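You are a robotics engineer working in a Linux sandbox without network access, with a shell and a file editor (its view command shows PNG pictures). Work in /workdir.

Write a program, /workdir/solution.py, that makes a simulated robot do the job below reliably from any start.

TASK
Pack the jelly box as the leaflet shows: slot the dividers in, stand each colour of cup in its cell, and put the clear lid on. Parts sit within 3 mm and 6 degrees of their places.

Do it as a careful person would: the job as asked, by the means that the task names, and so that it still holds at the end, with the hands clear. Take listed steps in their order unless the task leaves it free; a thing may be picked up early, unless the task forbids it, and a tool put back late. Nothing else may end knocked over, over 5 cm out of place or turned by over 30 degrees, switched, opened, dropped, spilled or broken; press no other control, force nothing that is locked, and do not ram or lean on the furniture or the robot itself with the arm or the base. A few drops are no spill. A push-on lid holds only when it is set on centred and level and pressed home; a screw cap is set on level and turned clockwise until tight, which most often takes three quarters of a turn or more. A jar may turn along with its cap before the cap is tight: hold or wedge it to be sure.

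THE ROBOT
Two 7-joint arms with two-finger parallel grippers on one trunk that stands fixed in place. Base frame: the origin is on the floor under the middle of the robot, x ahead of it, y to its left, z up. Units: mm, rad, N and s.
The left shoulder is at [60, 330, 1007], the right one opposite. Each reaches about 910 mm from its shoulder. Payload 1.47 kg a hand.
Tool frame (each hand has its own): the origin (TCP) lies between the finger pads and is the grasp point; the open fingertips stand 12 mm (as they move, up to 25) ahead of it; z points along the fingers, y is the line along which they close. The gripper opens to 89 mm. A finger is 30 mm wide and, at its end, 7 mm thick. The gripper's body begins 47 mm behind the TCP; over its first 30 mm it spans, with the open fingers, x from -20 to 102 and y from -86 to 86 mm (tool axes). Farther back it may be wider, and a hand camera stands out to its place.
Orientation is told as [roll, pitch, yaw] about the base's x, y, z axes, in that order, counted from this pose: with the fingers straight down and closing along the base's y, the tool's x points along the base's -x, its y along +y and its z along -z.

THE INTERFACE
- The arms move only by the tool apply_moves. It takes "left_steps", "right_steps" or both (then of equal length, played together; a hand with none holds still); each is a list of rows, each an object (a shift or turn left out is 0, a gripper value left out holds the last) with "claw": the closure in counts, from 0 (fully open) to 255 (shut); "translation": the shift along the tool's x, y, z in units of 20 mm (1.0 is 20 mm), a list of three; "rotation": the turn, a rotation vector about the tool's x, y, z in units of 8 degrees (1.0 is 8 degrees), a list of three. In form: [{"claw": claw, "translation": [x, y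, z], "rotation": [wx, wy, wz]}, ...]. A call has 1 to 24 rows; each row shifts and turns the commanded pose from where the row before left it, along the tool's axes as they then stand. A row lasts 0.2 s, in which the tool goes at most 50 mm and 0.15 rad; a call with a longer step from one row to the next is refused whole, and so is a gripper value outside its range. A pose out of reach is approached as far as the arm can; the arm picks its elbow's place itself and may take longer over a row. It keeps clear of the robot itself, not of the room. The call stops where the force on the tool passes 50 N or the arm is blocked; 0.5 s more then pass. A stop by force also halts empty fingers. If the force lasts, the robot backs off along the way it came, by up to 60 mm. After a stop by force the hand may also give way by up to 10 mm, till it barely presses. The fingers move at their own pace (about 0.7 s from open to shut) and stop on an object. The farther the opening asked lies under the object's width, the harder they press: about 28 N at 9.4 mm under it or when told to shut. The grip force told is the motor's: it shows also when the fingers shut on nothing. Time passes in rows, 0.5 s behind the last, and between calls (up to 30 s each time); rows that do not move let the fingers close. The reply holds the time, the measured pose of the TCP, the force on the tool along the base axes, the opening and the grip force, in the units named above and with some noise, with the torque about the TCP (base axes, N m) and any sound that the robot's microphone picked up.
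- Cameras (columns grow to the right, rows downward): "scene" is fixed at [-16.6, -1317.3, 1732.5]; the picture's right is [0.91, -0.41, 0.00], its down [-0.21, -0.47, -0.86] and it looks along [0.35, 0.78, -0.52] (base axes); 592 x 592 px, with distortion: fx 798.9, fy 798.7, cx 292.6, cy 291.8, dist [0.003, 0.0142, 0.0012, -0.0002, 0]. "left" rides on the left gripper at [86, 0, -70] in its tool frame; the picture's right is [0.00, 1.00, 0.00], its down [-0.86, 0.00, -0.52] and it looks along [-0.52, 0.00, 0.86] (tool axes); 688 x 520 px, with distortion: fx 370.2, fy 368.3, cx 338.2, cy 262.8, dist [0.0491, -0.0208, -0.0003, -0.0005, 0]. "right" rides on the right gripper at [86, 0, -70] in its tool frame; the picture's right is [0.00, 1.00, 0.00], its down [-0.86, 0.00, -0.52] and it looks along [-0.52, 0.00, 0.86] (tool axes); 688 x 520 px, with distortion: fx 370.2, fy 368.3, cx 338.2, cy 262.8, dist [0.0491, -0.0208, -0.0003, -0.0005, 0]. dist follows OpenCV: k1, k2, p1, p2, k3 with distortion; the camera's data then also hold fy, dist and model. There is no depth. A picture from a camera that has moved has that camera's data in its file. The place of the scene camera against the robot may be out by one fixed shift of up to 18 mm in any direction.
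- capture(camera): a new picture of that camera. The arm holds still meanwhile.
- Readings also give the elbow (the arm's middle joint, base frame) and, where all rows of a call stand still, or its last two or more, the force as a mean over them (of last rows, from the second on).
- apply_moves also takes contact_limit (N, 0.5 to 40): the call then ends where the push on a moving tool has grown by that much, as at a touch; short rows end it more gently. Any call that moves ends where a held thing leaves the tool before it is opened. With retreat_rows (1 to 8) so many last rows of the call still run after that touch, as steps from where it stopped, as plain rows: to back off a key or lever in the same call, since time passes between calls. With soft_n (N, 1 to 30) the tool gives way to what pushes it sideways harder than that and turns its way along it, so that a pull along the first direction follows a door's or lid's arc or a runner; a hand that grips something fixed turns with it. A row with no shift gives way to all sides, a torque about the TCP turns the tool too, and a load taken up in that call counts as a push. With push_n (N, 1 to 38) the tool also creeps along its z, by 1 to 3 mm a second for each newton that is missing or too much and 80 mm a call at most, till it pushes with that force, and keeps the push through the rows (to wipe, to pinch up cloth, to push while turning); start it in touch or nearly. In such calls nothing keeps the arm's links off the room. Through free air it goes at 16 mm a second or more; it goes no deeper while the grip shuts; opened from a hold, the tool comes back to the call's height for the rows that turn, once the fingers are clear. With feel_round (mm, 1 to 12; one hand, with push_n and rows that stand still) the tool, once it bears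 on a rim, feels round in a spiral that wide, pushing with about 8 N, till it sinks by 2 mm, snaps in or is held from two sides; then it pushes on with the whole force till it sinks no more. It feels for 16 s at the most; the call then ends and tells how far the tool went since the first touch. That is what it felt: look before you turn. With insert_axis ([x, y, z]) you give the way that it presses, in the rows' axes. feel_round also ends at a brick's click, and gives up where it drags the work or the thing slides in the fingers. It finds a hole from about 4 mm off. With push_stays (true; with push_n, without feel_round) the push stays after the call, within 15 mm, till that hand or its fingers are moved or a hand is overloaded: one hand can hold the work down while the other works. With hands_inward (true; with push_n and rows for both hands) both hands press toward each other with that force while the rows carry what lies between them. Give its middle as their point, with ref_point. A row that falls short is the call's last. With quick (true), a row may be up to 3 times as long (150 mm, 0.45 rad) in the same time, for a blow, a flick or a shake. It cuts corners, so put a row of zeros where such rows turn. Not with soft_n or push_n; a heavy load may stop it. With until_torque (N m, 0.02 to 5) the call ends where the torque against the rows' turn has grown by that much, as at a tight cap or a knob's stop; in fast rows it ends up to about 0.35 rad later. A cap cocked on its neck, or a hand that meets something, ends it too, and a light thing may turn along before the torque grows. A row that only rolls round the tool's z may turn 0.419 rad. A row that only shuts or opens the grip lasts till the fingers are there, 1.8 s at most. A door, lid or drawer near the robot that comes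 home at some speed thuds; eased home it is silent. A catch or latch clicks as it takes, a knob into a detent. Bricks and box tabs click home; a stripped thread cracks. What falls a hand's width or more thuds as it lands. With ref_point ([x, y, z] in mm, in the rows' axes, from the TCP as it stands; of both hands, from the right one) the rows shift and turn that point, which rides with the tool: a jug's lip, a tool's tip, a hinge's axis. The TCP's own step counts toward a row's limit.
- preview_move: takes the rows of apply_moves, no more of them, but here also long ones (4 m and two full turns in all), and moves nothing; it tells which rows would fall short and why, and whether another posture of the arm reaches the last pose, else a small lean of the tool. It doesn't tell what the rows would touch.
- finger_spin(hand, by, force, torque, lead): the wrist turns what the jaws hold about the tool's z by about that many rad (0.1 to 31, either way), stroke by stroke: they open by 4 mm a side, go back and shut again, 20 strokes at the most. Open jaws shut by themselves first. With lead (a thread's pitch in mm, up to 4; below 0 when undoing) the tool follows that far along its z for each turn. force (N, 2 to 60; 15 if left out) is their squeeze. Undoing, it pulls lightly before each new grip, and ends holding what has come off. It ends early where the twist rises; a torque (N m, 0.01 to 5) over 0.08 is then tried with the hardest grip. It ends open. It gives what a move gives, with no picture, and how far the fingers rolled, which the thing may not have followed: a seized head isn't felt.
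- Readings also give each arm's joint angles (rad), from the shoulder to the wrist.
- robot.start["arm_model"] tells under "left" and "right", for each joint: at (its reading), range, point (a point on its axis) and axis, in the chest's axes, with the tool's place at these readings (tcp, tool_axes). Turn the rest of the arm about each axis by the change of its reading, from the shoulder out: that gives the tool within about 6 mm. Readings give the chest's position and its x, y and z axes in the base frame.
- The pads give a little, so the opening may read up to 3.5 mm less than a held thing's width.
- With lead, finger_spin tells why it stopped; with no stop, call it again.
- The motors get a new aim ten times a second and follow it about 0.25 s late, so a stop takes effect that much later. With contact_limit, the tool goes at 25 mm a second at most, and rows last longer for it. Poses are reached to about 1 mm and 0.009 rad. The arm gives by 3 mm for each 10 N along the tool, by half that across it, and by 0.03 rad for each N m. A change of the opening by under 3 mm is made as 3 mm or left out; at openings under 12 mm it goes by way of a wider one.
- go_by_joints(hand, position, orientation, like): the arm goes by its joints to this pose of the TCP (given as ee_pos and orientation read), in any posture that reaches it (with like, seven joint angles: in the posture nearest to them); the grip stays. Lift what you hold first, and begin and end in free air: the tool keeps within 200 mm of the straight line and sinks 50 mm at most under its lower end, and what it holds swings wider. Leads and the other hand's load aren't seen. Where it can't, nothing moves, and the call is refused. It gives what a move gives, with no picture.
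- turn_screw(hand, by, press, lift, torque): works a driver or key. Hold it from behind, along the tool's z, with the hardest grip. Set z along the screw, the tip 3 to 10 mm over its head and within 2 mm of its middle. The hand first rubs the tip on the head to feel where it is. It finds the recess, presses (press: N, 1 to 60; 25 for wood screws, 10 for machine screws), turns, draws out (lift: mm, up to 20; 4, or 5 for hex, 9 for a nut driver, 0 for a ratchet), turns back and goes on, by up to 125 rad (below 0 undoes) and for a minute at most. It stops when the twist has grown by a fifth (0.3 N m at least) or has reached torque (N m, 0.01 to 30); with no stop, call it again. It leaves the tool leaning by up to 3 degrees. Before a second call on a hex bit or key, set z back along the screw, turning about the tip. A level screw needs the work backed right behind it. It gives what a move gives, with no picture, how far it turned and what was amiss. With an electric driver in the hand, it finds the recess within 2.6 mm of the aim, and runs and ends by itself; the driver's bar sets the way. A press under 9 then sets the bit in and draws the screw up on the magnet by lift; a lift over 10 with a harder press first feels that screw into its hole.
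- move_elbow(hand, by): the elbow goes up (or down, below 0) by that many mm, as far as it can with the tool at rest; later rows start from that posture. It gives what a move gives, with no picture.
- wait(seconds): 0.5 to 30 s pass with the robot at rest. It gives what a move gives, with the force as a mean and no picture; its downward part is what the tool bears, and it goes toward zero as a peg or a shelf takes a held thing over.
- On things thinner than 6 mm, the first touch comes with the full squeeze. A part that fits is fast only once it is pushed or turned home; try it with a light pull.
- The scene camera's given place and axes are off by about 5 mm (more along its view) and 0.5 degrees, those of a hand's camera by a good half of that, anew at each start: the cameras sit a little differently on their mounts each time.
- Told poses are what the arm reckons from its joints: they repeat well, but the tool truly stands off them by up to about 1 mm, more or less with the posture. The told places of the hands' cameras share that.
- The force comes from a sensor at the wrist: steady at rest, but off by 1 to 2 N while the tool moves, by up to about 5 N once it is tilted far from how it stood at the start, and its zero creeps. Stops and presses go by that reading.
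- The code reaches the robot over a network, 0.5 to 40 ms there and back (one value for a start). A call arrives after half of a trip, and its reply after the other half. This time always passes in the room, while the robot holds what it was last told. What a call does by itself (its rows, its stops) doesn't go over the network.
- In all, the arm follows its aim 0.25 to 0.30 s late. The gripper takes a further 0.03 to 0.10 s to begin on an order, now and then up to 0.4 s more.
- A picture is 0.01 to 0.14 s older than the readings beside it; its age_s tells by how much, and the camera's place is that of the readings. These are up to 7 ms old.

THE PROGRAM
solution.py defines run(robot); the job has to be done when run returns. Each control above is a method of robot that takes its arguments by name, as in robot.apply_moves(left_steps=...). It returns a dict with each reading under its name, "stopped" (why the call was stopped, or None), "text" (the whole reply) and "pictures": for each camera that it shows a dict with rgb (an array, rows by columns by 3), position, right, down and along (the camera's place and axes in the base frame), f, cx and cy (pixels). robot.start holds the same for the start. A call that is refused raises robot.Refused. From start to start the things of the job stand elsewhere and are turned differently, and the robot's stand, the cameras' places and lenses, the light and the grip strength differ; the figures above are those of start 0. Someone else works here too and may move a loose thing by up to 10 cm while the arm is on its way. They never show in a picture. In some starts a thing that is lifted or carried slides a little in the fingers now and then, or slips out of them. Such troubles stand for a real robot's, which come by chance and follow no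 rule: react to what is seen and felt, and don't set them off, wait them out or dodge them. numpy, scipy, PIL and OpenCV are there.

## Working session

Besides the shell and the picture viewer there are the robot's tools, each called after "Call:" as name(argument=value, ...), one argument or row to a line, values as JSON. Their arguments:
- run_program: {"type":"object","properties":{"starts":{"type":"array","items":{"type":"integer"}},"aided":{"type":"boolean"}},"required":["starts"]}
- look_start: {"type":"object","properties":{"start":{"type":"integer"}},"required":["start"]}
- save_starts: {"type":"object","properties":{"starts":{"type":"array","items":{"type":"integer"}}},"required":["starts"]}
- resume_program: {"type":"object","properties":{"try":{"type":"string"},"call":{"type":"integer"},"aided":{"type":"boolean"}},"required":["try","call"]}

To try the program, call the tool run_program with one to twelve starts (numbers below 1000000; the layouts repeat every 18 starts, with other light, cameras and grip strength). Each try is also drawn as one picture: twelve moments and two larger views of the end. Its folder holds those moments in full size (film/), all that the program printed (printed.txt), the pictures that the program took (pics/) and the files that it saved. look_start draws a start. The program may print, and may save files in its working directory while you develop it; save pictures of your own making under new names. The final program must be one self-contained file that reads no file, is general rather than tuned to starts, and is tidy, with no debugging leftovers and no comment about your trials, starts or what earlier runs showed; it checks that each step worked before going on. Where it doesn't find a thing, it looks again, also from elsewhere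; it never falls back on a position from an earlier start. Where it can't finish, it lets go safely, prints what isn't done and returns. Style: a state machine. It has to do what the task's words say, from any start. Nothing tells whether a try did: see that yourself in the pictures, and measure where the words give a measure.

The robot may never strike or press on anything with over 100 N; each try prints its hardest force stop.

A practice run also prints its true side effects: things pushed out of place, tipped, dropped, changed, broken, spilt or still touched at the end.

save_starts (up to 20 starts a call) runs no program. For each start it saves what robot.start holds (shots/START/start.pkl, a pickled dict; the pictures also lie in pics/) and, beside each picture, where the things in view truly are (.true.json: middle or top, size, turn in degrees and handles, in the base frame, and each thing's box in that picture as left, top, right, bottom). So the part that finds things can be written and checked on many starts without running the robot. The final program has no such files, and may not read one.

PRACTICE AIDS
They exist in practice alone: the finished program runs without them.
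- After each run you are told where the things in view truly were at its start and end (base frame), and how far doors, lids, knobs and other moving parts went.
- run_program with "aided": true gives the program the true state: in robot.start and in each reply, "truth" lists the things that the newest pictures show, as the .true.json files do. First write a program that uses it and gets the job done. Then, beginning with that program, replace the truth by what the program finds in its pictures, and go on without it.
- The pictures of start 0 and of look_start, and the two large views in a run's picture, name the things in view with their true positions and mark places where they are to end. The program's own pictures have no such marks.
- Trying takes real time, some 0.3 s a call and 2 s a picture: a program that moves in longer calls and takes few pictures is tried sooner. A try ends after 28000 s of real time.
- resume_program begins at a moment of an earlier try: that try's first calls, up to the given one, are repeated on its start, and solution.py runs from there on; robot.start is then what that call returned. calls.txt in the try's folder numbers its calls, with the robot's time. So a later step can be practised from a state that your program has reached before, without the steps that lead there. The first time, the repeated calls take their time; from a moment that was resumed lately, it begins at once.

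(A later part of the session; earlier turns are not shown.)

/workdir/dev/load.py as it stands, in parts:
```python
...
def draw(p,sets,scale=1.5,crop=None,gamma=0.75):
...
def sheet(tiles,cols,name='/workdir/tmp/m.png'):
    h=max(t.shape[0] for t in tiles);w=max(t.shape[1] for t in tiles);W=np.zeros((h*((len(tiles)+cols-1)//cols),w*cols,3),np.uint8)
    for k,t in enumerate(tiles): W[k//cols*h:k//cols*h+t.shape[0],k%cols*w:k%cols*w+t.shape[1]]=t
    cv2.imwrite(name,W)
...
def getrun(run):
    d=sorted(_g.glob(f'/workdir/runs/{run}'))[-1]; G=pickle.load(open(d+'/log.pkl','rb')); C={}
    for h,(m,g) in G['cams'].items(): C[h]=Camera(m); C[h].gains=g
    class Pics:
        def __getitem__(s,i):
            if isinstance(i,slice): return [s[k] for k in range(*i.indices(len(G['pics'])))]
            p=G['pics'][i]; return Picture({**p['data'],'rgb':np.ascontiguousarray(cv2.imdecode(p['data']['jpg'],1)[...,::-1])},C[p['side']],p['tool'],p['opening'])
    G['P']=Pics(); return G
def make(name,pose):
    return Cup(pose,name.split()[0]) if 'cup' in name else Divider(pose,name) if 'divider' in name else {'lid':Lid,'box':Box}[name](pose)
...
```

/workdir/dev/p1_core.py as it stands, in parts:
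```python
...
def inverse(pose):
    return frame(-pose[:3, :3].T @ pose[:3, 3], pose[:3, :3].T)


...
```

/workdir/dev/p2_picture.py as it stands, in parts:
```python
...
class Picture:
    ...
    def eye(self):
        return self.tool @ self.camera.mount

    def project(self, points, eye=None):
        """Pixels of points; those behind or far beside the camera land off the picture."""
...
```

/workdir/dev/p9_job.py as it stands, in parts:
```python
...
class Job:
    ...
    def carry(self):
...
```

```bash
cd /workdir && cat dev/p7_arm.py dev/p8_plan.py
```

```text
# ---------------------------------------------------------------- driving an arm

class Arm:
    def __init__(self, robot, side):
        start = robot.start
        self.robot, self.side = robot, side
        self.linkage = Linkage(start["arm_model"][side], frame(start["chest position"], np.array(start["chest axes"]).T))
        self.outward = np.sign(self.linkage.shoulder[1])
        self.parking = frame((300, 520 * self.outward, 1080), pointing(np.radians(75) * self.outward))
        self.grip, self.load, self.load_pose = None, None, None
        self.parked, self.asked = False, 0.0
        self._read(start)
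        self.camera = Camera(inverse(self.pose) @ Picture.told_pose(start["pictures"][side]))

    def _read(self, reply):
        def own(name):
            return np.array(reply[f"{self.side}_{name}"], float)

        self.pose = frame(own("ee_pos"), Rotation.from_euler("xyz", own("orientation")).as_matrix() @ TOOL_DOWN)
        self.joints, self.wrench = own("joint angles"), np.r_[own("ft_force"), 1000 * own("wrist_torque")]
        self.opening, self.squeeze = float(own("opening")), float(own("finger_force"))
        self.stopped = reply.get("stopped")
        self.reply = reply; trace('read', self)  # DEV
        if self.load is not None and not self.holds():
            raise Setback(f"the {self.load.name} has slipped out of the fingers")

    def _rows(self, rows, **limits):
        self._read(self.robot.apply_moves(**{self.side + "_steps": rows}, **limits))

    def glide(self, goal, pace=20.0, **limits):
        """Goes straight to a pose, pace mm a row. Tells whether it got through without a stop."""
        way, spin = goal[:3, 3] - self.pose[:3, 3], turn_vector(self.pose[:3, :3].T @ goal[:3, :3])
        count = int(max(np.linalg.norm(way) / pace, np.linalg.norm(spin) / 0.08)) + 1
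        rows = [{"translation": (way @ self.pose[:3, :3] @ turn(spin * k / count) / count / 20).tolist(),
                 "rotation": (np.degrees(spin) / count / 8).tolist()} for k in range(count)]
        for first in range(0, count, 24):
            self._rows(rows[first:first + 24], **limits)
            if self.stopped:
                return False
        return True

    def weigh(self):
        """The force (N) and the torque (N mm) on the tool at rest."""
        self._rows([{}] * 3)
        return self.wrench

    def lower(self, goal, force, free):
        """Goes down toward a pose. Gives what the tool bears more than in free air where it is held up, or else None."""
        while not self.glide(goal, 2.0 if force < 8 else 3.0, contact_limit=force):
            for _ in range(4):
                self.rise(-0.7)
                borne = self.weigh() - free
                if borne[2] > 0.6 * force:
                    return borne
            if self.pose[2, 3] < goal[2, 3] + 1:
                break
        return None

    def rise(self, height, pace=15.0):
        return self.glide(shifted(self.pose, UP * height), pace)

    def swing(self, joints):
        """Goes to a posture by the joints."""
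        pose = self.linkage.forward(joints)[0][0]
        self.parked = False
        self._read(self.robot.go_by_joints(
            hand=self.side, position=pose[:3, 3].tolist(), like=joints.tolist(),
            orientation=Rotation.from_matrix(pose[:3, :3] @ TOOL_DOWN).as_euler("xyz").tolist()))
        if self.stopped:
            raise Setback(f"the {self.side} arm was stopped: {self.stopped}")

    def set_opening(self, width):
        self.asked = width
        self._rows([{"claw": int(np.clip(round((88.9 - width) / 0.35), 0, 255))}])

    def look(self):
        self._rows([{}])
        data = self.robot.capture(camera=self.side)
        trace('look', self, data)  # DEV
        return Picture(data["pictures"][self.side], self.camera, self.pose, self.opening)

    def holds(self):
        """Whether something of the grip's width keeps the fingers from shutting as far as they were asked to."""
        return max(self.asked + 1.3, self.grip.width - 6) < self.opening < self.grip.width + 4 and self.asked < self.grip.width

    def carried(self):
        """The held thing, at the place where it is now."""
        self.load.pose = self.pose @ self.load_pose
        return self.load


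# ---------------------------------------------------------------- room to move

HAND_BODY = [block((-30, 30), (-50, 50), (-100, -55)), block((-39, 39), (-50, 50), (-180, -100)),
             block((-60, -38), (-30, 30), (-128, -85)), block((70, 107), (-22, 22), (-108, -58)),
             block((35, 75), (-22, 22), (-135, -95)), block((-45, 45), (-45, 45), (-250, -180))]
AMPLE = 15.0


def hand_skin(opening):
    """Points on the hand, and the room that each must keep."""
    fingers = finger_blocks(opening)
    parts = [(block_skin(fingers[0::3], 7.6), 1.5), (block_skin(fingers[1::3], 11.5), 1.5),
             (block_skin(fingers[2::3], 20), 5.0), (block_skin(HAND_BODY, 25), 9.0)]
    return np.vstack([points for points, _ in parts]), np.concatenate([np.full(len(points), room) for points, room in parts])


class Clutter:
    """Distances from whatever the depth maps show, other than the things of the job."""

    STEP = 4.0

    def __init__(self, points, level, known):
        """known: which points lie over ground where all things are known by their shapes."""
        points[known & (points[:, 2] < level + 110), 2] = level
        points = points[points[:, 2] > level - 40]
        self.corner = np.r_[WORK_AREA[0], level - 12]
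        shape = np.r_[(WORK_AREA[1] + [100, 0] - WORK_AREA[0]) / self.STEP, 110].astype(int)
        cells = np.round((points[:, :2] - self.corner[:2]) / self.STEP).astype(int)
        inside = np.all((cells >= 0) & (cells < shape[:2]), axis=1)
        heights = np.full(shape[:2], -np.inf)
        np.maximum.at(heights, tuple(cells[inside].T), points[inside, 2])
        away, nearest = ndimage.distance_transform_edt(np.isinf(heights), return_indices=True)
        self.heights = ndimage.median_filter(np.where(away * self.STEP < 80, heights[tuple(nearest)], level), 3)
        tops = np.where(self.heights > level + 11, self.heights - 4, -np.inf)
        free = self.corner[2] + self.STEP * np.arange(shape[2]) > tops[..., None]
        self.field = (ndimage.distance_transform_edt(free) * self.STEP).astype(np.float32)

    def distance(self, points):
        return ndimage.map_coordinates(self.field, ((points - self.corner) / self.STEP).T, order=1, mode="nearest")


class Room:
    """What is known of the table. Till it has been seen, all below `floor` counts as taken."""

    def __init__(self, arms, floor):
        self.floor, self.clutter = floor, None
        self.board, self.holder, self.box, self.things = None, None, None, []
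        self.arms = arms

    def solids(self):
        return [thing for thing in (self.board, self.holder, self.box, *self.things) if thing is not None]

    def map_clutter(self, points):
        known = self.box.holds(points) if self.board is None else self.board.inset(points) > -5
        for thing in (self.box, *self.things):
            near = thing.near(points, 14)
            known[near] |= thing.distance(points[near]) < 14
        self.clutter = Clutter(points, self.box.pose[2, 3], known)

    def covers(self, *ignored):
        return [cover for thing in self.solids() if thing is not self.board and thing not in ignored for cover in thing.covers()]

    def distance(self, points, ignored=()):
        """From each point to the nearest obstacle; exact up to 80 mm."""
        spots = points.reshape(-1, 3)
        nearest = spots[:, 2] - self.floor
        if self.clutter is not None:
            nearest = np.minimum(nearest, self.clutter.distance(spots))
        low = np.flatnonzero(spots[:, 2] < self.floor + 180)
        for thing in self.solids():
            if thing not in ignored:
                near = low[thing.near(spots[low], 80)]
                nearest[near] = np.minimum(nearest[near], thing.distance(spots[near]))
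        return nearest.reshape(points.shape[:-1])

    def hand_room(self, arm, poses, opening, ignored=(), load=None):
        """For each tool pose, the room to spare round the hand and round the points of its load."""
        points, keep = hand_skin(opening)
        if load is not None:
            points, keep = np.vstack([points, load]), np.r_[keep, np.full(len(load), 3.0)]
        points = np.einsum("nij,kj->nki", poses[:, :3, :3], points) + poses[:, None, :3, 3]
        spare = (self.distance(points, ignored) - keep).min(1)
        for each in self.arms:
            spare = np.minimum(spare, post_distance(points - each.linkage.shoulder, 130, -1000, 120).min(1))
            if each is not arm:
                spare = np.minimum(spare, post_distance(points - each.parking[:3, 3], 140, -50, 500).min(1))
        return np.minimum(spare, AMPLE)

    def arm_room(self, arm, joints):
        """The same for the forearm in each posture."""
        links = arm.linkage.forward(joints)[1][:, 3:]
        points = np.concatenate([links[:, :-1] + share * np.diff(links, axis=1) for share in (0.25, 0.5, 0.75, 1)], 1)
        return np.minimum(self.distance(points, (self.board,)).min(1) - 65, AMPLE)


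# ---------------------------------------------------------------- choosing grips, viewpoints and routes

HOVER = 65.0


def rate(room, arm, poses, opening, hover=0.0, ignored=()):
    """The cost of working at each tool pose (inf where the arm can't), and the postures `hover` mm above them."""
    poses = np.array(poses).reshape(-1, 4, 4)
    cost, joints = np.full(len(poses), np.inf), np.zeros((len(poses), 7))
    fit = np.flatnonzero((poses[:, 2, 2] < -0.3) & (np.linalg.norm(poses[:, :3, 3] - arm.linkage.shoulder, axis=1) < 950))
    spare = room.hand_room(arm, poses[fit], opening, ignored) if len(fit) else np.zeros(0)
    fit, spare = fit[spare > 0], spare[spare > 0]
    if len(fit):
        low, reached = arm.linkage.solve(poses[fit])
        raised = poses[fit].copy()
        raised[:, 2, 3] += hover
        joints[fit], reached_above = arm.linkage.solve(raised, low)
        spare = np.minimum(spare, room.arm_room(arm, low))
        strain = 25 * ramp(np.minimum(low[:, 3], joints[fit, 3]), 1.0, 0.55) + 10 * np.abs(low[:, 2])
        travel = np.abs(joints[fit] - arm.joints).max(1)
        cost[fit] = np.where(reached & reached_above & (spare > 0), strain + travel + 25 / (spare.clip(0) + 1), np.inf)
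    return cost, joints


def route(room, arm, goal):
    """Postures that lead to the posture `goal` clear of the room, as low as may be."""
    load = None if arm.load is None else carry(arm.load_pose, arm.load.skin())
    ends = np.array([arm.joints, goal])
    end_poses = arm.linkage.forward(ends)[0]

    def spare(joints):
        poses = arm.linkage.forward(joints)[0]
        return np.minimum(room.hand_room(arm, poses, arm.opening, (arm.load,), load), room.arm_room(arm, joints)).min()

    needed = min(spare(ends) - 1, 10)
    for lift in (None, 0, 30, 70, 120, 200, 280):
        stops = ends
        if lift is not None:
            above = end_poses.copy()
            inward = arm.linkage.shoulder[:2] - above[:, :2, 3]
            above[:, 2, 3] = above[:, 2, 3].max() + lift
            above[:, :2, 3] += inward * np.clip(1 - 450 / np.linalg.norm(inward, axis=1, keepdims=True), 0, 1) * lift / 280
            middle, reached = arm.linkage.solve(above, ends)
            if not reached.all():
                continue
            stops = np.array([ends[0], *middle, ends[1]])
        legs = [(a, b) for a, b in zip(stops, stops[1:]) if np.abs(b - a).max() > 0.003]
        if all(spare(np.linspace(a, b, int(np.abs(b - a).max() / 0.06) + 3)) >= needed for a, b in legs):
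            stride = np.array([0.7, 0.7, 0.7, 0.7, 1.2, 1.2, 2.0])
            return [stop for a, b in legs for stop in np.linspace(a, b, int((np.abs(b - a) / stride).max()) + 2)[1:]]
    raise Setback(f"no clear way for the {arm.side} arm")


def travel(room, arm, goal):
    for joints in route(room, arm, goal):
        arm.swing(joints)


def viewpoint(room, arm, target, spot=(24, 0, 120), yaw=None, period=2 * np.pi, ignored=()):
    """A posture in which the target is in plain view at `spot` of the tool's frame, if possible with this yaw."""
    radial = target - arm.linkage.shoulder
    sideways = np.array([radial[1], -radial[0], 0]) / np.hypot(radial[0], radial[1])
    yaws = np.radians(np.arange(0, 360, 15)) + (yaw or 0.0)
    best = (np.inf, None)
    for back, tilt in ((0, 0), (0, 12), (50, 0), (0, 24), (50, 24), (0, 36), (0, -15), (50, 36), (120, 24), (120, 45)):
        extra = abs(tilt) * 0.7 + back * 0.3
        if extra > best[0]:
            continue
        poses = np.array([frame(target, turn(sideways * np.radians(tilt)) @ pointing(each)) @ frame(-(spot + UP * back))
                          for each in yaws])
        cost, joints = rate(room, arm, poses, arm.opening)
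        eyes = (poses @ arm.camera.mount)[:, :3, 3]
        sight = target + (eyes - target)[:, None] * np.linspace(0.25, 1, 16)[:, None]
        cost[room.distance(sight, ignored).min(1) < 12] = np.inf
        cost += extra + (0 if yaw is None else np.degrees(np.abs(wrap(yaws - yaw, period))))
        if cost.min() < best[0]:
            best = (cost.min(), joints[cost.argmin()])
    return best[1]


class Move:
    """One carry: the arm takes the thing with this grip and sets it down at one of the goals."""

    def __init__(self, cost, arm, thing, grip, goals):
        self.cost, self.arm, self.thing, self.grip, self.goals = cost, arm, thing, grip, goals


def tool_poses(thing, pose, grip_pose):
    """The ways to hold a thing at a pose with a grip: one for each spin in which the thing looks the same."""
    spins = thing.spins if pose[2, 2] ** 2 > 0.9 else (0.0, np.pi)
    return np.array([pose @ flat(0, 0, 0, spin) @ grip_pose for spin in spins])


def best_pose(room, arm, thing, goals, grip_pose, opening, ignored=()):
    """Cost, goal, tool pose and the posture above it for the easiest of the goals, which are (cost, pose)."""
    options = [(goal, pose) for goal in goals for pose in tool_poses(thing, goal[1], grip_pose)]
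    cost, joints = rate(room, arm, [pose for _, pose in options], opening, HOVER, ignored)
    cost += [goal[0] for goal, _ in options]
    return (cost.min(), *options[cost.argmin()], joints[cost.argmin()])


def plan_move(room, arms, thing, goals):
    """The easiest way to carry a thing to one of the goals, or None."""
    best = None
    for grip in sorted(thing.grips(), key=lambda grip: grip.cost):
        for arm in arms:
            cost = grip.cost + 6 * arm.parked
            for poses, opening, ignored in (([(0, thing.pose)], grip.wide, ()), (goals, grip.loose, (thing,))):
                if cost < (best.cost if best else np.inf):
                    cost += best_pose(room, arm, thing, poses, grip.pose, opening, ignored)[0]
            if cost < (best.cost if best else np.inf):
                best = Move(cost, arm, thing, grip, goals)
    return best


def free_spots(room, arms, thing, radius):
    """Places on the board with that much room round them, well spread: (cost, x, y)."""
    board = room.board
    points = carry(board.pose, grid(board.half[0], 10.0, [board.height + 10]))
    points = points[board.inset(points) > radius]
    obstacles = [solid for solid in room.solids() if solid is not board and solid is not thing]
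    spare = np.min([solid.distance(points) for solid in obstacles] + [room.clutter.distance(points)], axis=0)
    packer = min(arms, key=lambda arm: np.linalg.norm(arm.linkage.shoulder - room.box.pose[:3, 3]))
    reach = np.linalg.norm(points[:, :2] - packer.linkage.shoulder[:2], axis=1)
    cost = np.where(spare > radius + 10, 0.3 * (radius + 45 - spare).clip(0) + 0.3 * (reach - 620).clip(0)
                    + 0.02 * np.linalg.norm(points - thing.middle(), axis=1), np.inf)
    spots = []
    while np.isfinite(cost).any() and len(spots) < 14:
        point = points[cost.argmin()]
        spots.append((cost.min(), point[0], point[1]))
        cost[np.linalg.norm(points - point, axis=1) < 50] = np.inf
    return spots
```

```bash
cd /workdir && cat dev/trace.py dev/load.py dev/brief.py dev/build.py; ls; ls tries 2>/dev/null | tail -30
```

```text
import pickle, time, traceback
np.set_printoptions(precision=1, suppress=True, linewidth=200)
LOG = dict(pics=[], lines=[], truth=None, events=[], t=0)
def say(*a):
    LOG['lines'].append(f"{LOG['t']:.0f} " + ' '.join(f'{x:.2f}' if isinstance(x, (float, np.floating)) else str(x) for x in a))
def true_of(thing, pose):
    n = thing.name.replace(' cup', ' jelly cup').replace('box', 'box base')
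    c = [t for t in LOG['truth'] or [] if n in t['name']]
    if not c: return ''
    m = carry(pose, UP * {'lid': 39, 'box': 15}.get(thing.name, thing.height / 2))
    t = min(c, key=lambda t: np.linalg.norm(m - t['centre']))
    tilt = np.degrees(np.arccos(np.clip(pose[2, 2], -1, 1)))
    return f"err{m - t['centre']} tilt {tilt:.0f}/{t['tilt']}" + ('' if 'cup' in n else f" yaw{wrap(np.degrees(yaw_of(pose)) - t['yaw'], 180):.1f}")
def trace(kind, who, *a):
    if kind == 'read':
        LOG['t'] = who.reply.get('t', 0); LOG.setdefault('reads', []).append((LOG['t'], who.side, LOG.get('state'), who.asked, who.opening, who.squeeze, who.load and who.load.name, who.pose, who.wrench, who.stopped))
        if who.load is not None and (who.squeeze < 5 or not who.holds()): say('DIP', who.load.name, who.opening, who.squeeze)
    if kind == 'look':
        LOG['truth'] = a[0].get('truth'); d = dict(a[0]['pictures'][who.side]); rgb = d.pop('rgb')
        d['jpg'] = cv2.imencode('.jpg', np.asarray(rgb)[..., 2::-1], [cv2.IMWRITE_JPEG_QUALITY, 96, cv2.IMWRITE_JPEG_SAMPLING_FACTOR, cv2.IMWRITE_JPEG_SAMPLING_FACTOR_444])[1]
        LOG['pics'].append(dict(side=who.side, data=d, tool=who.pose, opening=who.opening, truth=LOG['truth'], state=LOG.get('state'), mount=who.camera.mount, joints=who.joints))
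    if kind == 'state':
        LOG['state'] = a[0].__name__; LOG['job'] = who; say('==', LOG['state'], f"p{len(LOG['pics'])} cpu{time.process_time():.0f}")
    if kind == 'world':
        say('world', ' '.join(f"{t.name[:3]}{true_of(t, t.pose)[3:].split(' tilt')[0] or t.middle()}" for t in who.room.things))
        LOG['events'].append(dict(kind='world', n=len(LOG['pics']), heights=who.room.clutter.heights.astype(np.float32), box=who.room.box.pose, board=who.room.board.pose, things=[(t.name, t.pose) for t in who.room.things]))
    if kind in ('fit', 'held'):
        thing, fit = a; d = inverse(thing.pose) @ fit.pose
        say(kind, thing.name, f"p{len(LOG['pics']) - 1}", fit.hits, fit.seen, 'moved', carry(d, UP * thing.height / 2) - UP * thing.height / 2, np.degrees(turn_vector(d[:3, :3])), true_of(thing, fit.pose))
        LOG['events'].append(dict(kind=kind, n=len(LOG['pics']), k=len(fit.seen), name=thing.name, before=thing.pose, after=fit.pose, box=who.room.box.pose, things=[(t.name, t.pose) for t in who.room.things if t is not thing]))
_run = run
def run(robot):
    try: _run(robot)
    except Exception: print(traceback.format_exc()[-900:]); say(traceback.format_exc())
    finally:
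        job = LOG.pop('job'); LOG['cams'] = {a.side: (a.camera.mount, a.camera.gains) for a in job.arms}; LOG['complaints'] = job.complaints
        LOG['start'] = {k: v for k, v in robot.start.items() if k != 'pictures'}
        open('log.txt', 'w').write('\n'.join(LOG['lines'])); pickle.dump(LOG, open('log.pkl', 'wb'))
import glob as _g
for _f in sorted(_g.glob('/workdir/dev/p[0-9]*.py'))+['/workdir/dev/exp_util.py','/workdir/dev/trace.py']: exec(compile(open(_f).read(),_f,'exec'))
def meanpose(M): return frame(np.mean([m[:3,3] for m in M],0),Rotation.from_matrix([m[:3,:3] for m in M]).mean().as_matrix())
def draw(p,sets,scale=1.5,crop=None,gamma=0.75):
    im=(255*(p.rgb[...,::-1]/255.)**gamma).astype(np.uint8); o=np.zeros(2)
    if crop: im=im[crop[1]:crop[3],crop[0]:crop[2]];o=np.array(crop[:2])
    im=cv2.resize(im,None,fx=scale,fy=scale,interpolation=cv2.INTER_CUBIC)
    for P,c in sets:
        P=np.asarray(P); uv=p.project(P) if P.shape[-1]==3 else P
        for u in (uv-o+.5)*scale-.5:
            if abs(u).max()<1e4: cv2.circle(im,(int(round(u[0])),int(round(u[1]))),1 if scale>=1.5 else 0,c,-1)
    return im
def sheet(tiles,cols,name='/workdir/tmp/m.png'):
    h=max(t.shape[0] for t in tiles);w=max(t.shape[1] for t in tiles);W=np.zeros((h*((len(tiles)+cols-1)//cols),w*cols,3),np.uint8)
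    for k,t in enumerate(tiles): W[k//cols*h:k//cols*h+t.shape[0],k%cols*w:k%cols*w+t.shape[1]]=t
    cv2.imwrite(name,W)
NOMINAL=frame((86,0,-70),np.array([[0,1,0],[-0.856,0,-0.517],[-0.517,0,0.856]]).T)
NOMINAL[:3,:3]=Rotation.from_matrix(NOMINAL[:3,:3]).as_matrix()
def loadrun(run):
    L=pickle.load(open(f'/workdir/runs/{run}/log.pkl','rb'))
    M={h:meanpose([inverse(l['told'])@Picture.told_pose(l['pic']) for l in L if l['hand']==h]) for h in set(l['hand'] for l in L)-{'scene'}}
    C={h:Camera(M[h]) for h in M}
    for l in L:
        if l['hand']!='scene': l['P']=Picture(l['pic'],C[l['hand']],l['told'],l['opening'])
    return L
def truth_of(s):
    import json
    seen={}
    for c in ('scene','left','right'):
        for t in json.load(open(f'/workdir/shots/{s%18}/pics/000_{c}.true.json'))['things']: seen[(t['name'],tuple(t['centre']))]=t
    return list(seen.values())
VERBOSE=True

def getrun(run):
    d=sorted(_g.glob(f'/workdir/runs/{run}'))[-1]; G=pickle.load(open(d+'/log.pkl','rb')); C={}
    for h,(m,g) in G['cams'].items(): C[h]=Camera(m); C[h].gains=g
    class Pics:
        def __getitem__(s,i):
            if isinstance(i,slice): return [s[k] for k in range(*i.indices(len(G['pics'])))]
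            p=G['pics'][i]; return Picture({**p['data'],'rgb':np.ascontiguousarray(cv2.imdecode(p['data']['jpg'],1)[...,::-1])},C[p['side']],p['tool'],p['opening'])
    G['P']=Pics(); return G
def make(name,pose):
    return Cup(pose,name.split()[0]) if 'cup' in name else Divider(pose,name) if 'divider' in name else {'lid':Lid,'box':Box}[name](pose)
def oldsets():
    for s,d in pickle.load(open('/workdir/tmp/sets.pkl','rb')).items():
        C={}
        for h,(m,g) in d['cams'].items(): C[h]=Camera(m); C[h].gains=g
        yield s,[Picture(p,C[h],t,o) for p,h,t,o in d['pics']],Board(d['board']),Box(d['box'])
def truepose(G,i,thing):
    n=thing.name.replace(' cup',' jelly cup'); c=[t for t in G['pics'][i]['truth'] if n in t['name']]
    return min(c,key=lambda t:np.linalg.norm(thing.middle()-t['centre'])) if c else None
def marks(p,thing,pose=None):
    o=[px for _,_,px,_ in outline_in(p,thing,thing.pose if pose is None else pose,(),1)]
    return np.vstack(o) if o else np.zeros((0,2))
"""One line per carry from a run's log."""
import sys,glob,re
for d in sorted(sum((glob.glob(f'/workdir/runs/{a}*') for a in sys.argv[1:]),[])):
    try: L=open(d+'/log.txt').read().split('\n')
    except FileNotFoundError: continue
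    print('#',d.split('/')[-1],L[-1][:60]); row=''
    def flush():
        global row
        if row: print(row)
        row=''
    for l in L:
        w=l.split()
        if len(w)<2: continue
        nums=lambda s:[float(x) for x in re.findall(r'-?\d+\.?\d*',s)]
        if w[1]=='grip':
            flush(); m=re.match(r'(\d+) grip (.*) (right|left) cost (\d+) (\d+) \[(.*)\] (\S+) (\S+)(.*)',l); row=f"{m[1]} {m[2][:3]}{m[2].split()[-1][0]} {m[3][0]} c{m[4]}/{m[5]}"+(f" miss{nums(m[6])}" if max(map(abs,nums(m[6])))>1.5 else '')+f" o{float(m[7]):.0f}"
        elif w[1]=='held':
            m=re.search(r'\[(\d+)\] \[(\d+)\] moved \[(.*?)\] \[(.*?)\] ?(err\[(.*?)\])?',l); a,b=nums(m[3]),nums(m[4])
            if int(m[1])<=0.3*max(int(m[2]),20): row+=' held?'
            elif max(map(abs,a))>1.8 or max(map(abs,b))>2.5: row+=f" slid{a}{max(b,key=abs)}"
            if m[6] and max(map(abs,nums(m[6])))>2.2: row+=f" HERR{nums(m[6])}"
        elif w[1]=='down': row+=f" d{float(w[2]):.0f}"
        elif w[1]=='seat' and state=='verify': v=nums(l[l.index('['):]); row+=f" seat{v[:3]}"+(f"{v[3:]}" if max(v[3:])>1.5 else '')
        elif w[1]=='DIP': row+=f" DIP({w[-2]},{w[-1]})"
        elif w[1]=='fit':
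            m=re.search(r'err\[(.*?)\]',l)
            if m and max(map(abs,nums(m[1])))>2.5: row+=f" ERR({state[:3]} {w[2][:3]} {re.search(r' p[0-9]+',l)[0]} {nums(m[1])})"
        elif w[1]=='==':
            state=w[2]
            if state in('search_box','check_contents','give_up'): row+=' '+state.upper()
        elif w[1]=='SETBACK' or 'Traceback' in l: flush(); print('  !!',state,l[:150])
        elif w[1]=='world':
            bad=[(n,nums(e)) for n,e in re.findall(r'(\w+)\[(.*?)\]',l) if max(map(abs,nums(e)))>5]; flush(); print(w[0],'world',l.count('['),bad)
    flush()
import glob,sys
src=''.join(open(f).read() for f in sorted(glob.glob('/workdir/dev/p[0-9]*.py')))
if 'final' in sys.argv: src=''.join(l for l in src.splitlines(True) if '# DEV' not in l)
else: src+=open('/workdir/dev/trace.py').read()
compile(src,'solution.py','exec'); open('/workdir/solution.py','w').write(src); print(len(src.splitlines()),'lines')
dev
pics
runs
shots
solution.py
start0
tmp
```

```bash
cd /workdir && python3 dev/build.py && python3 dev/brief.py 011_start7 011_start5 011_start14 | cut -c1-220; ls runs/011_start7*; ls runs
```

```text
1838 lines
# 011_start14 
153 world 13 []
188 lond r c10/24 o2 d-2 seat[0.8, -0.3, 0.3]
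252 shod l c0/17 o2 d-1 seat[0.1, -0.3, -0.8]
313 shod r c10/26 o2 d1 seat[-0.4, -1.0, 0.2]
  !! choose 351 Traceback (most recent call last):
# 011_start5 1764 == give_up p333 cpu137
160 world 13 []
202 lond r c0/18 o2 d-3 seat[1.2, -0.4, -1.3]
253 shod r c0/17 o2 d-2 seat[1.3, 0.1, 0.0]
308 shod r c0/11 o2 d-0 seat[-0.1, 0.4, -1.0]
365 shod r c10/25 o2 d1 seat[0.2, 0.9, 0.8]
420 purc r c0/10 o36 d-2 seat[1.2, 0.6, -0.8]
476 grec l c0/11 o36 slid[2.3, 0.2, -1.9]-0.2 d-2 seat[-2.1, -0.7, -0.8]
526 grec l c0/15 o36 slid[2.7, 0.2, -2.5]-0.2 HERR[-0.5, -4.0, -0.8] HERR[-0.4, -4.5, -0.9] ERR(ali box  p84 [-0.9, -3.0, 1.1]) d-2 seat[0.1, 0.0, -0.2]
580 orac l c0/11 o36 slid[3.0, 0.1, -1.4]-0.1 d-2 ERR(ver ora  p93 [-1.1, -2.6, 1.1]) seat[-2.1, 0.3, 0.0] ERR(ins ora  p95 [-1.1, -2.6, 0.5]) ERR(gra ora  p96 [-1.0, -2.6, 0.5])
631 orac l c0/13 o36 HERR[-1.3, -3.8, -0.9] HERR[-0.8, -4.8, -0.7] d-2 seat[2.2, -0.1, -0.3]
678 orac l c0/13 o36 slid[2.5, 0.2, -2.0]0.1 HERR[-0.4, -4.7, -1.4] HERR[-0.5, -4.3, -0.7] d-2 seat[2.3, 0.1, -0.3]
726 orac l c0/13 o36 HERR[0.0, -3.8, -0.4] HERR[-0.6, -4.2, -0.4] d-2 seat[0.8, 0.0, -0.1]
772 redc l c0/12 o36 slid[2.2, 0.2, -1.6]0.3 d-2 seat[-1.6, -0.5, -0.1] ERR(ins red  p123 [-0.1, -2.8, -0.3]) ERR(gra red  p124 [-0.1, -2.6, 0.3])
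821 redc l c24/39 o36 slid[2.2, 0.3, -3.0]-2.0 HERR[-3.9, -0.7, -2.5] HERR[-3.5, -1.4, -2.5] d-3 seat[-0.3, -1.1, -0.3]
874 grec l c12/25 o36 slid[1.5, 0.3, -2.5]-0.1 HERR[-2.8, -3.2, -1.0] HERR[-3.5, -3.1, -1.7] d-3 ERR(ver gre  p135 [-1.3, -2.7, 1.2]) seat[0.4, -1.8, 0.1]
925 purc l c0/21 o36 slid[2.7, 0.3, -2.2]-0.0 HERR[-3.2, 0.2, -1.0] HERR[-2.6, -0.2, -0.8] d-2 seat[-1.4, -0.9, -0.3] ERR(gra ora  p145 [-0.0, -2.7, 0.5])
984 orac l c40/53 o35 HERR[-0.9, -0.3, -2.6] d-3
1026 orac l c12/31 o35 slid[1.4, 0.3, -2.6]0.1 HERR[-2.4, 0.3, -0.7] d-2 seat[-2.3, -0.1, -0.7]
1076 orac l c12/41 o35 slid[1.9, 0.4, -2.2]-0.2 HERR[-2.8, -0.9, -1.3] HERR[-2.5, -0.7, -0.8] d-2 seat[-1.4, -0.3, -0.3] CHECK_CONTENTS ERR(che ora  p163 [-1.8, -2.6, 0.2]) ERR(che gre  p163 [-1.2, -2.6, 1.4])
1141 lidl r c10/18 o40 DIP(28.80,0.10)
  !! carry 1146 SETBACK the lid has slipped out of the fingers
  !! recognise 1219 SETBACK the box is not to be seen
1317 world 13 [('lon', [174.5, 80.1, -0.2]), ('sho', [172.7, 28.7, 1.1]), ('sho', [174.3, -22.0, 0.1]), ('sho', [173.7, 78.4, 1.9]), ('pur', [121.3, -69.5, -0.7]), ('gre', [123.0, 28.0, 1.0]), ('ora', [123.0, 131.0, 0.6]
 CHECK_CONTENTS ERR(che box  p214 [176.9, 80.9, 1.1]) ERR(che box  p214 [172.8, 79.2, 1.1])
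  !! check_contents 1339 SETBACK the box is not where it was
1412 world 12 []
 CHECK_CONTENTS
  !! check_contents 1432 SETBACK the purple cup is not where it was
  !! recognise 1512 SETBACK the box is not to be seen
  !! recognise 1608 SETBACK the box is not to be seen
  !! recognise 1693 SETBACK the box is not to be seen
  !! recognise 1764 SETBACK the box is not to be seen
 GIVE_UP
# 011_start7 1115 == give_up p190 cpu119
159 world 13 []
206 lond r c0/10 o2 HERR[0.1, -1.8, -2.4] d8 ERR(ver lon  p44 [-0.4, -0.8, -11.9]) seat[-1.5, -0.3, 0.5]
259 shod r c0/12 o2 d-1 seat[-0.1, -0.4, -0.4]
323 shod r c0/11 o2 HERR[0.2, 0.3, -2.4] HERR[-0.2, 0.5, -2.4] d-2 seat[1.5, -0.5, -1.9]
375 shod r c0/12 o2 HERR[-0.0, 0.1, -2.6] HERR[0.4, -0.0, -2.4] d-2 seat[0.1, -0.1, -0.6]
436 purc l c12/22 o36 slid[2.3, 0.1, -2.1]-1.2 HERR[-2.1, -0.2, -2.5] HERR[-1.9, -0.3, -2.9] d-2 seat[-0.8, -1.8, -0.0]
487 grec l c0/13 o36 slid[2.9, 0.0, -1.6]-1.0 HERR[-0.2, 2.4, -2.5] d-1 seat[-1.7, 0.2, 0.0]
548 orac l c0/15 o36 slid[2.8, 0.0, -1.7]-0.8 d-1 seat[-0.8, 1.0, 0.1]
594 redc l c0/12 o36 d-0 seat[-0.9, 0.3, 0.0]
648 redc r c0/9 o36 d-1 seat[-0.3, 1.0, -1.3]
706 grec l c0/15 o36 d-0 seat[-1.1, 0.2, 0.3]
765 orac l c40/50 o36 d-2
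815 orac r c0/16 o36 d-1 seat[0.4, 1.7, -1.8]
  !! choose 844 SETBACK no way to get hold of: purple cup
918 world 13 []
  !! choose 918 SETBACK no way to get hold of: purple cup
1026 world 13 []
  !! choose 1026 SETBACK no way to get hold of: purple cup
1115 world 13 []
  !! choose 1115 SETBACK no way to get hold of: purple cup
 GIVE_UP
calls.txt
film
film.png
log.pkl
log.txt
pics
printed.txt
solution.py
002_start3
003_start0
004_start0
005_start0
006_start12
006_start14
006_start16
006_start2
006_start3
006_start7
007_start0
008_start0
008_start2
009_start0
010_start0
010_start2
011_start12
011_start14
011_start3
011_start5
011_start7
011_start9
```

```bash
cd /workdir && sed -n 1,60p runs/011_start7/log.txt | cut -c1-230
```

```text
0 == survey p0 cpu0
78 == find_table p24 cpu1
78 table 763.50 [625.7 -41.4 763.5] 0.48
78 == calibrate_cameras p24 cpu8
118 cal [624.9 -40.2 769.4] [0.9 0.9 1.  1.  0.9 0.9 1. ] [2.1 2.  0.4]
129 touch True 772.63 [-0.3  0.2  0.3]
131 cal [624.9 -40.2 768.6] [1.  0.9 1.  1.  0.9 0.9 1. ] [-0.  -0.3  0.6]
159 cal [625.1 -40.2 768.6] [1.  1.  1.  0.9 1.  0.9 0.9] [ 0.2  1.8 -2.9]
159 == recognise p38 cpu13
159 lon [0.98, 0.71]
159 sho [1.0, 0.97]
159 sho [0.97, 0.93]
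159 sho [0.93, 0.52]
159 [('gre', 0, 1.0), ('red', 0, 1.0), ('red', 0, 1.0), ('gre', 0, 1.0), ('pur', 0, 1.0), ('ora', 0, 0.89)]
159 [('pur', 84, 0.86)]
159 [('ora', 84, 0.9), ('ora', 0, 0.38)]
159 world lon[ 0.2 -1.1  0.3] sho[ 0.2 -0.9 -0.1] sho[-0.  -0.2  1.1] sho[ 0.1 -0.9 -0.2] lid[ 0.2 -1.  -0.5] gre[-1.  -1.  -0.4] red[ 0.   1.  -0.4] red[ 0.   1.  -0.4] gre[ 0.   1.  -0.4] pur[ 0.   0.  -0.4] ora[ 2.   3.  -0.4] 
159 == choose p38 cpu32
159 == inspect p38 cpu32
198 fit long divider p39 [101  91] [112  92] moved [ 1.8  0.5 -1.7] [ 0.  -0.5 -0.1] err[-0.3  0.7 -1.3] tilt 1/0 yaw-0.0
198 == grasp p40 cpu32
200 fit long divider p40 [101  91 106] [112  92 106] moved [ 0.1 -0.   0.1] [0.  0.1 0.1] err[-0.3  0.8 -1.3] tilt 0/0 yaw0.0
206 grip long divider right cost 0 10 [-0.3 -0.1 -0.7] 2.40 24.50 
209 == carry p41 cpu32
215 held long divider p41 [30] [30] moved [ 1.1 -0.   0. ] [0. 0. 0.] err[-0.7 -0.6 -0.6] tilt 0/0 yaw0.0
215 fit box p41 [232] [243] moved [0.5 0.4 0. ] [0.  0.  0.2] err[-0.2 -0.2 -0.4] tilt 0/0 yaw0.1
215 == align p42 cpu33
217 held long divider p42 [30] [30] moved [ 1.4  0.  -0.9] [-0. -2.  0.] err[ 0.1 -1.8 -2.4] tilt 2/1 yaw-0.1
217 fit box p42 [207] [216] moved [-0.1 -0.1  0. ] [ 0.   0.  -0.2] err[-0.1 -0.3 -0.4] tilt 0/0 yaw-0.1
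217 == set_down p43 cpu33
220 leg 37 [0.2 0.9]
222 leg 32 [0.5 0.1]
223 leg 28 [-0.1  0. ]
224 leg 20 [-0.3  0. ]
226 leg 5 [ 1.1 -0.5]
231 down 8.10 [ 0.7 -0.1] [ -0.4  -1.5   3.2 440.   90.   50. ]
231 == let_go p43 cpu33
235 == verify p43 cpu33
242 fit box p44 [304] [314] moved [ 1.8 -0.9  0. ] [ 0.  0. -0.] err[-0.2  0.4 -0.4] tilt 0/0 yaw-0.1
242 fit box p44 [176] [181] moved [ 0.3  0.5 -0. ] [0. 0. 0.] err[-0.7  0.7 -0.4] tilt 0/0 yaw-0.1
242 fit long divider p44 [26 86] [112  92] moved [-0.6  0.7  0.5] [-0.  -0.4 -0.2] err[ -0.4  -0.8 -11.9] tilt 0/6 yaw-0.2
242 seat long divider [-1.5 -0.3  0.5] [0.1 0.4]
242 == choose p45 cpu33
242 == inspect p45 cpu33
252 fit short divider p46 [54 54] [60 54] moved [-0.7 -0.1 -2.4] [ 0.  -0.1  0.1] err[ 0.  -1.  -1.4] tilt 0/0 yaw0.1
252 == grasp p47 cpu34
253 fit short divider p47 [54 54 54] [60 54 54] moved [-0.1  0.  -0.1] [-0.  0. -0.] err[ 0.  -1.1 -1.5] tilt 0/0 yaw0.1
259 grip short divider right cost 0 12 [-0.2 -0.3  0. ] 2.40 24.50 
262 == carry p48 cpu34
266 held short divider p48 [30] [30] moved [ 1.7 -0.   0. ] [0. 0. 0.] err[-1.   0.3 -2. ] tilt 0/0 yaw-0.2
266 fit box p48 [290] [294] moved [-0.6  0.2 -0. ] [ 0.  0. -0.] err[-0.9  0.1 -0.4] tilt 0/0 yaw-0.1
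266 == align p49 cpu34
269 held short divider p49 [30] [30] moved [-0.2  0.  -0. ] [0. 0. 0.] err[-0.3  0.5 -2. ] tilt 1/1 yaw-0.2
269 fit box p49 [219] [260] moved [ 0.4 -0.1 -0. ] [ 0.  0. -0.] err[-0.8  0.4 -0.4] tilt 0/0 yaw-0.1
269 == set_down p50 cpu34
272 leg 37 [-0.  -0.3]
274 leg 32 [-0.2 -0.3]
274 leg 28 [ 0.2 -0.1]
276 leg 20 [-0.   0.4]
287 leg 5 [-0.1 -0.2]
```

```bash
cd /workdir && cat > tmp/r1.py <<'E'
exec(open('/workdir/dev/load.py').read())
import sys
G=getrun(sys.argv[1]); t0,t1=map(float,sys.argv[2:4])
for t,side,st,asked,op,sq,load,pose,w,stp in G['reads']:
    if t0<=t<=t1: print(f"{t:.1f}",st,op,sq,pose[:3,3].round(1),w.round(1),(stp or '')[:40])
E
python3 tmp/r1.py 011_start7 214 236; python3 tmp/r1.py 011_start7 268 296
```

```text
214.0 carry 2.4 24.4 [610.3 -66.2 878. ] [ -0.4   0.4   0.3 -50.  -70.  -10. ] 
214.8 carry 2.4 24.7 [610.4 -66.3 878.1] [ -0.5   0.3   0.  -40.  -80.  -10. ] 
216.2 align 2.4 24.3 [610.  -66.1 848.9] [ -0.6   0.5   0.5 -70.  -90.    0. ] 
217.0 align 2.4 24.9 [609.9 -66.1 849.2] [ -0.6   0.4   0.5 -60.  -90.    0. ] 
218.2 set_down 2.4 24.3 [609.9 -66.2 849.2] [  -0.6    0.6    0.6  -80.  -100.     0. ] 
220.5 set_down 2.4 25.0 [625.1 -64.6 849. ] [ -0.1   0.3   0.  -40.  -30.  -10. ] 
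221.7 set_down 2.4 25.2 [625.4 -65.4 844.3] [ -0.5   0.3   0.2 -50.  -70.  -10. ] 
222.7 set_down 2.4 24.8 [624.8 -65.5 839.8] [ -0.4   0.3   0.2 -40.  -50.  -10. ] 
224.1 set_down 2.4 24.3 [624.6 -65.5 833.4] [ -0.5   0.2   0.1 -40.  -70.    0. ] 
225.8 set_down 2.4 24.9 [626.  -66.  820.3] [ -1.5  -1.6   4.8 360.  -20.  100. ] 
227.0 set_down 2.4 24.8 [626.1 -65.7 820.3] [ -0.2   0.4   0.4 170.  -60.   30. ] stopped in row 3 (right hand): the force
227.8 set_down 2.4 24.5 [625.4 -65.8 820.6] [ -0.9  -0.9   2.6 390.  -30.   50. ] 
229.0 set_down 2.4 24.2 [625.4 -65.7 820.6] [ -0.6  -0.7   2.6 390.  -50.   40. ] 
229.7 set_down 2.4 24.5 [625.5 -65.7 820.5] [ -1.4  -1.2   3.8 400.  -10.   50. ] 
230.9 set_down 2.4 24.1 [625.6 -65.6 820.5] [ -1.   -0.9   3.8 360.  -10.   50. ] 
232.3 let_go 12.7 0.0 [625.5 -65.6 820.3] [  0.    0.2   0.  -20.  -10.    0. ] 
233.9 let_go 12.7 0.0 [625.4 -66.1 839.1] [  0.   -0.1  -0.2  10.    0.  -10. ] 
235.2 let_go 12.7 0.1 [624.9 -65.2 884. ] [ -0.4   0.6   0.  -90.  -60.  -10. ] 
268.0 align 2.4 24.2 [651.2 -23.5 849.7] [ -0.3   0.3   0.2 -30.  -50.    0. ] 
268.8 align 2.4 24.7 [651.3 -23.8 849.7] [ -0.5   0.1   0.5 -10.  -80.    0. ] 
270.0 set_down 2.4 24.7 [651.4 -23.8 849.7] [ -0.5   0.1   0.4 -20.  -70.    0. ] 
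272.1 set_down 2.4 24.7 [650.9 -38.9 851.3] [  -0.2    0.9    0.1 -130.   -30.   -10. ] 
273.5 set_down 2.4 24.6 [650.7 -38.9 845. ] [ -0.1   0.3   0.3 -50.  -10.    0. ] 
274.5 set_down 2.4 24.6 [651.1 -38.7 841.4] [  -0.7    0.4    0.   -60.  -110.     0. ] 
276.1 set_down 2.4 24.8 [650.9 -38.2 832.1] [ -0.1   0.1   0.3 -60.  -20.   10. ] 
277.7 set_down 2.4 24.8 [651.4 -38.2 826.9] [ -0.1   0.3  -0.4 -30.  -90.  -20. ] stopped in row 5 (right hand): the force
278.5 set_down 2.4 24.5 [650.8 -38.7 827.8] [  0.2   0.6   0.5 -60.  -40.  -10. ] 
279.7 set_down 2.4 24.5 [650.8 -38.7 827.7] [  0.4   0.6   0.5 -90.  -40.    0. ] 
280.4 set_down 2.4 23.9 [650.6 -38.6 826.4] [ -0.2   0.3   0.3 -40.  -50.    0. ] 
281.6 set_down 2.4 24.8 [650.7 -38.6 826.7] [ -0.2   0.4   0.3 -60.  -40.    0. ] 
282.4 set_down 2.4 25.3 [650.7 -38.6 826.6] [ -0.4   0.3   0.3 -40.  -60.    0. ] 
283.6 set_down 2.4 24.8 [650.7 -38.6 826.6] [ -0.3   0.4   0.2 -50.  -50.    0. ] 
284.3 set_down 2.4 24.2 [650.8 -38.6 825.5] [ -0.4   0.6   0.1 -80.  -60.    0. ] 
285.5 set_down 2.4 24.3 [650.8 -38.6 825.6] [ -0.4   0.7   0.1 -90.  -70.    0. ] 
286.7 set_down 2.4 24.6 [650.8 -38.8 817.3] [  0.4   0.5   0.3 -90.  -50.    0. ] 
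288.5 set_down 2.4 24.5 [651.5 -38.1 811.8] [ -0.3   0.4   0.6 -50.  -90.    0. ] stopped in row 7 (right hand): the force
289.3 set_down 2.4 24.3 [651.5 -38.1 811.8] [ -1.1  -0.1   2.4 -50.  -50.   10. ] 
290.5 set_down 2.4 24.7 [651.5 -38.1 811.8] [ -0.7   0.1   3.  -50.  -60.   10. ] 
291.3 set_down 2.4 24.5 [651.5 -38.1 811.8] [ -0.7   0.2   2.9 -50.  -60.   10. ] 
292.4 set_down 2.4 24.7 [651.5 -38.1 811.8] [ -0.6   0.2   3.  -50.  -50.   10. ] 
293.2 set_down 2.4 24.3 [651.5 -38.1 811.8] [ -1.5  -0.3   4.4 -60.  -40.   10. ] 
294.4 set_down 2.4 24.6 [651.6 -38.  811.8] [ -1.2  -0.1   4.4 -70.  -20.    0. ] 
295.8 let_go 12.7 0.0 [651.4 -38.1 811.6] [ -0.5   0.3   0.4 -50.  -80.    0. ] 
```

```bash
cd /workdir && cat > tmp/v1.py <<'E'
exec(open('/workdir/dev/load.py').read())
T=[]
for run in ('011_start7','011_start5','011_start14'):
  G=getrun(run)
  for e in [e for e in G['events'] if e['kind']=='held' and 'div' in e['name']][:4]:
    p=G['P'][e['n']-1]; d=make(e['name'],e['after']); side=np.sign(carry(inverse(d.pose),p.eye[:3,3])[0])
    c=p.project(carry(d.pose,[[side*d.end,0,15]]))[0].astype(int)
    T.append(draw(p,[(carry(d.pose,[[side*d.end,y,z] for y in(-4,4) for z in (0,30)]),(0,0,255))],3,(c[0]-25,max(c[1]-45,0),c[0]+25,max(c[1]-45,0)+90)))
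sheet(T,6)
E
python3 tmp/v1.py
```

```text
(no output)
```

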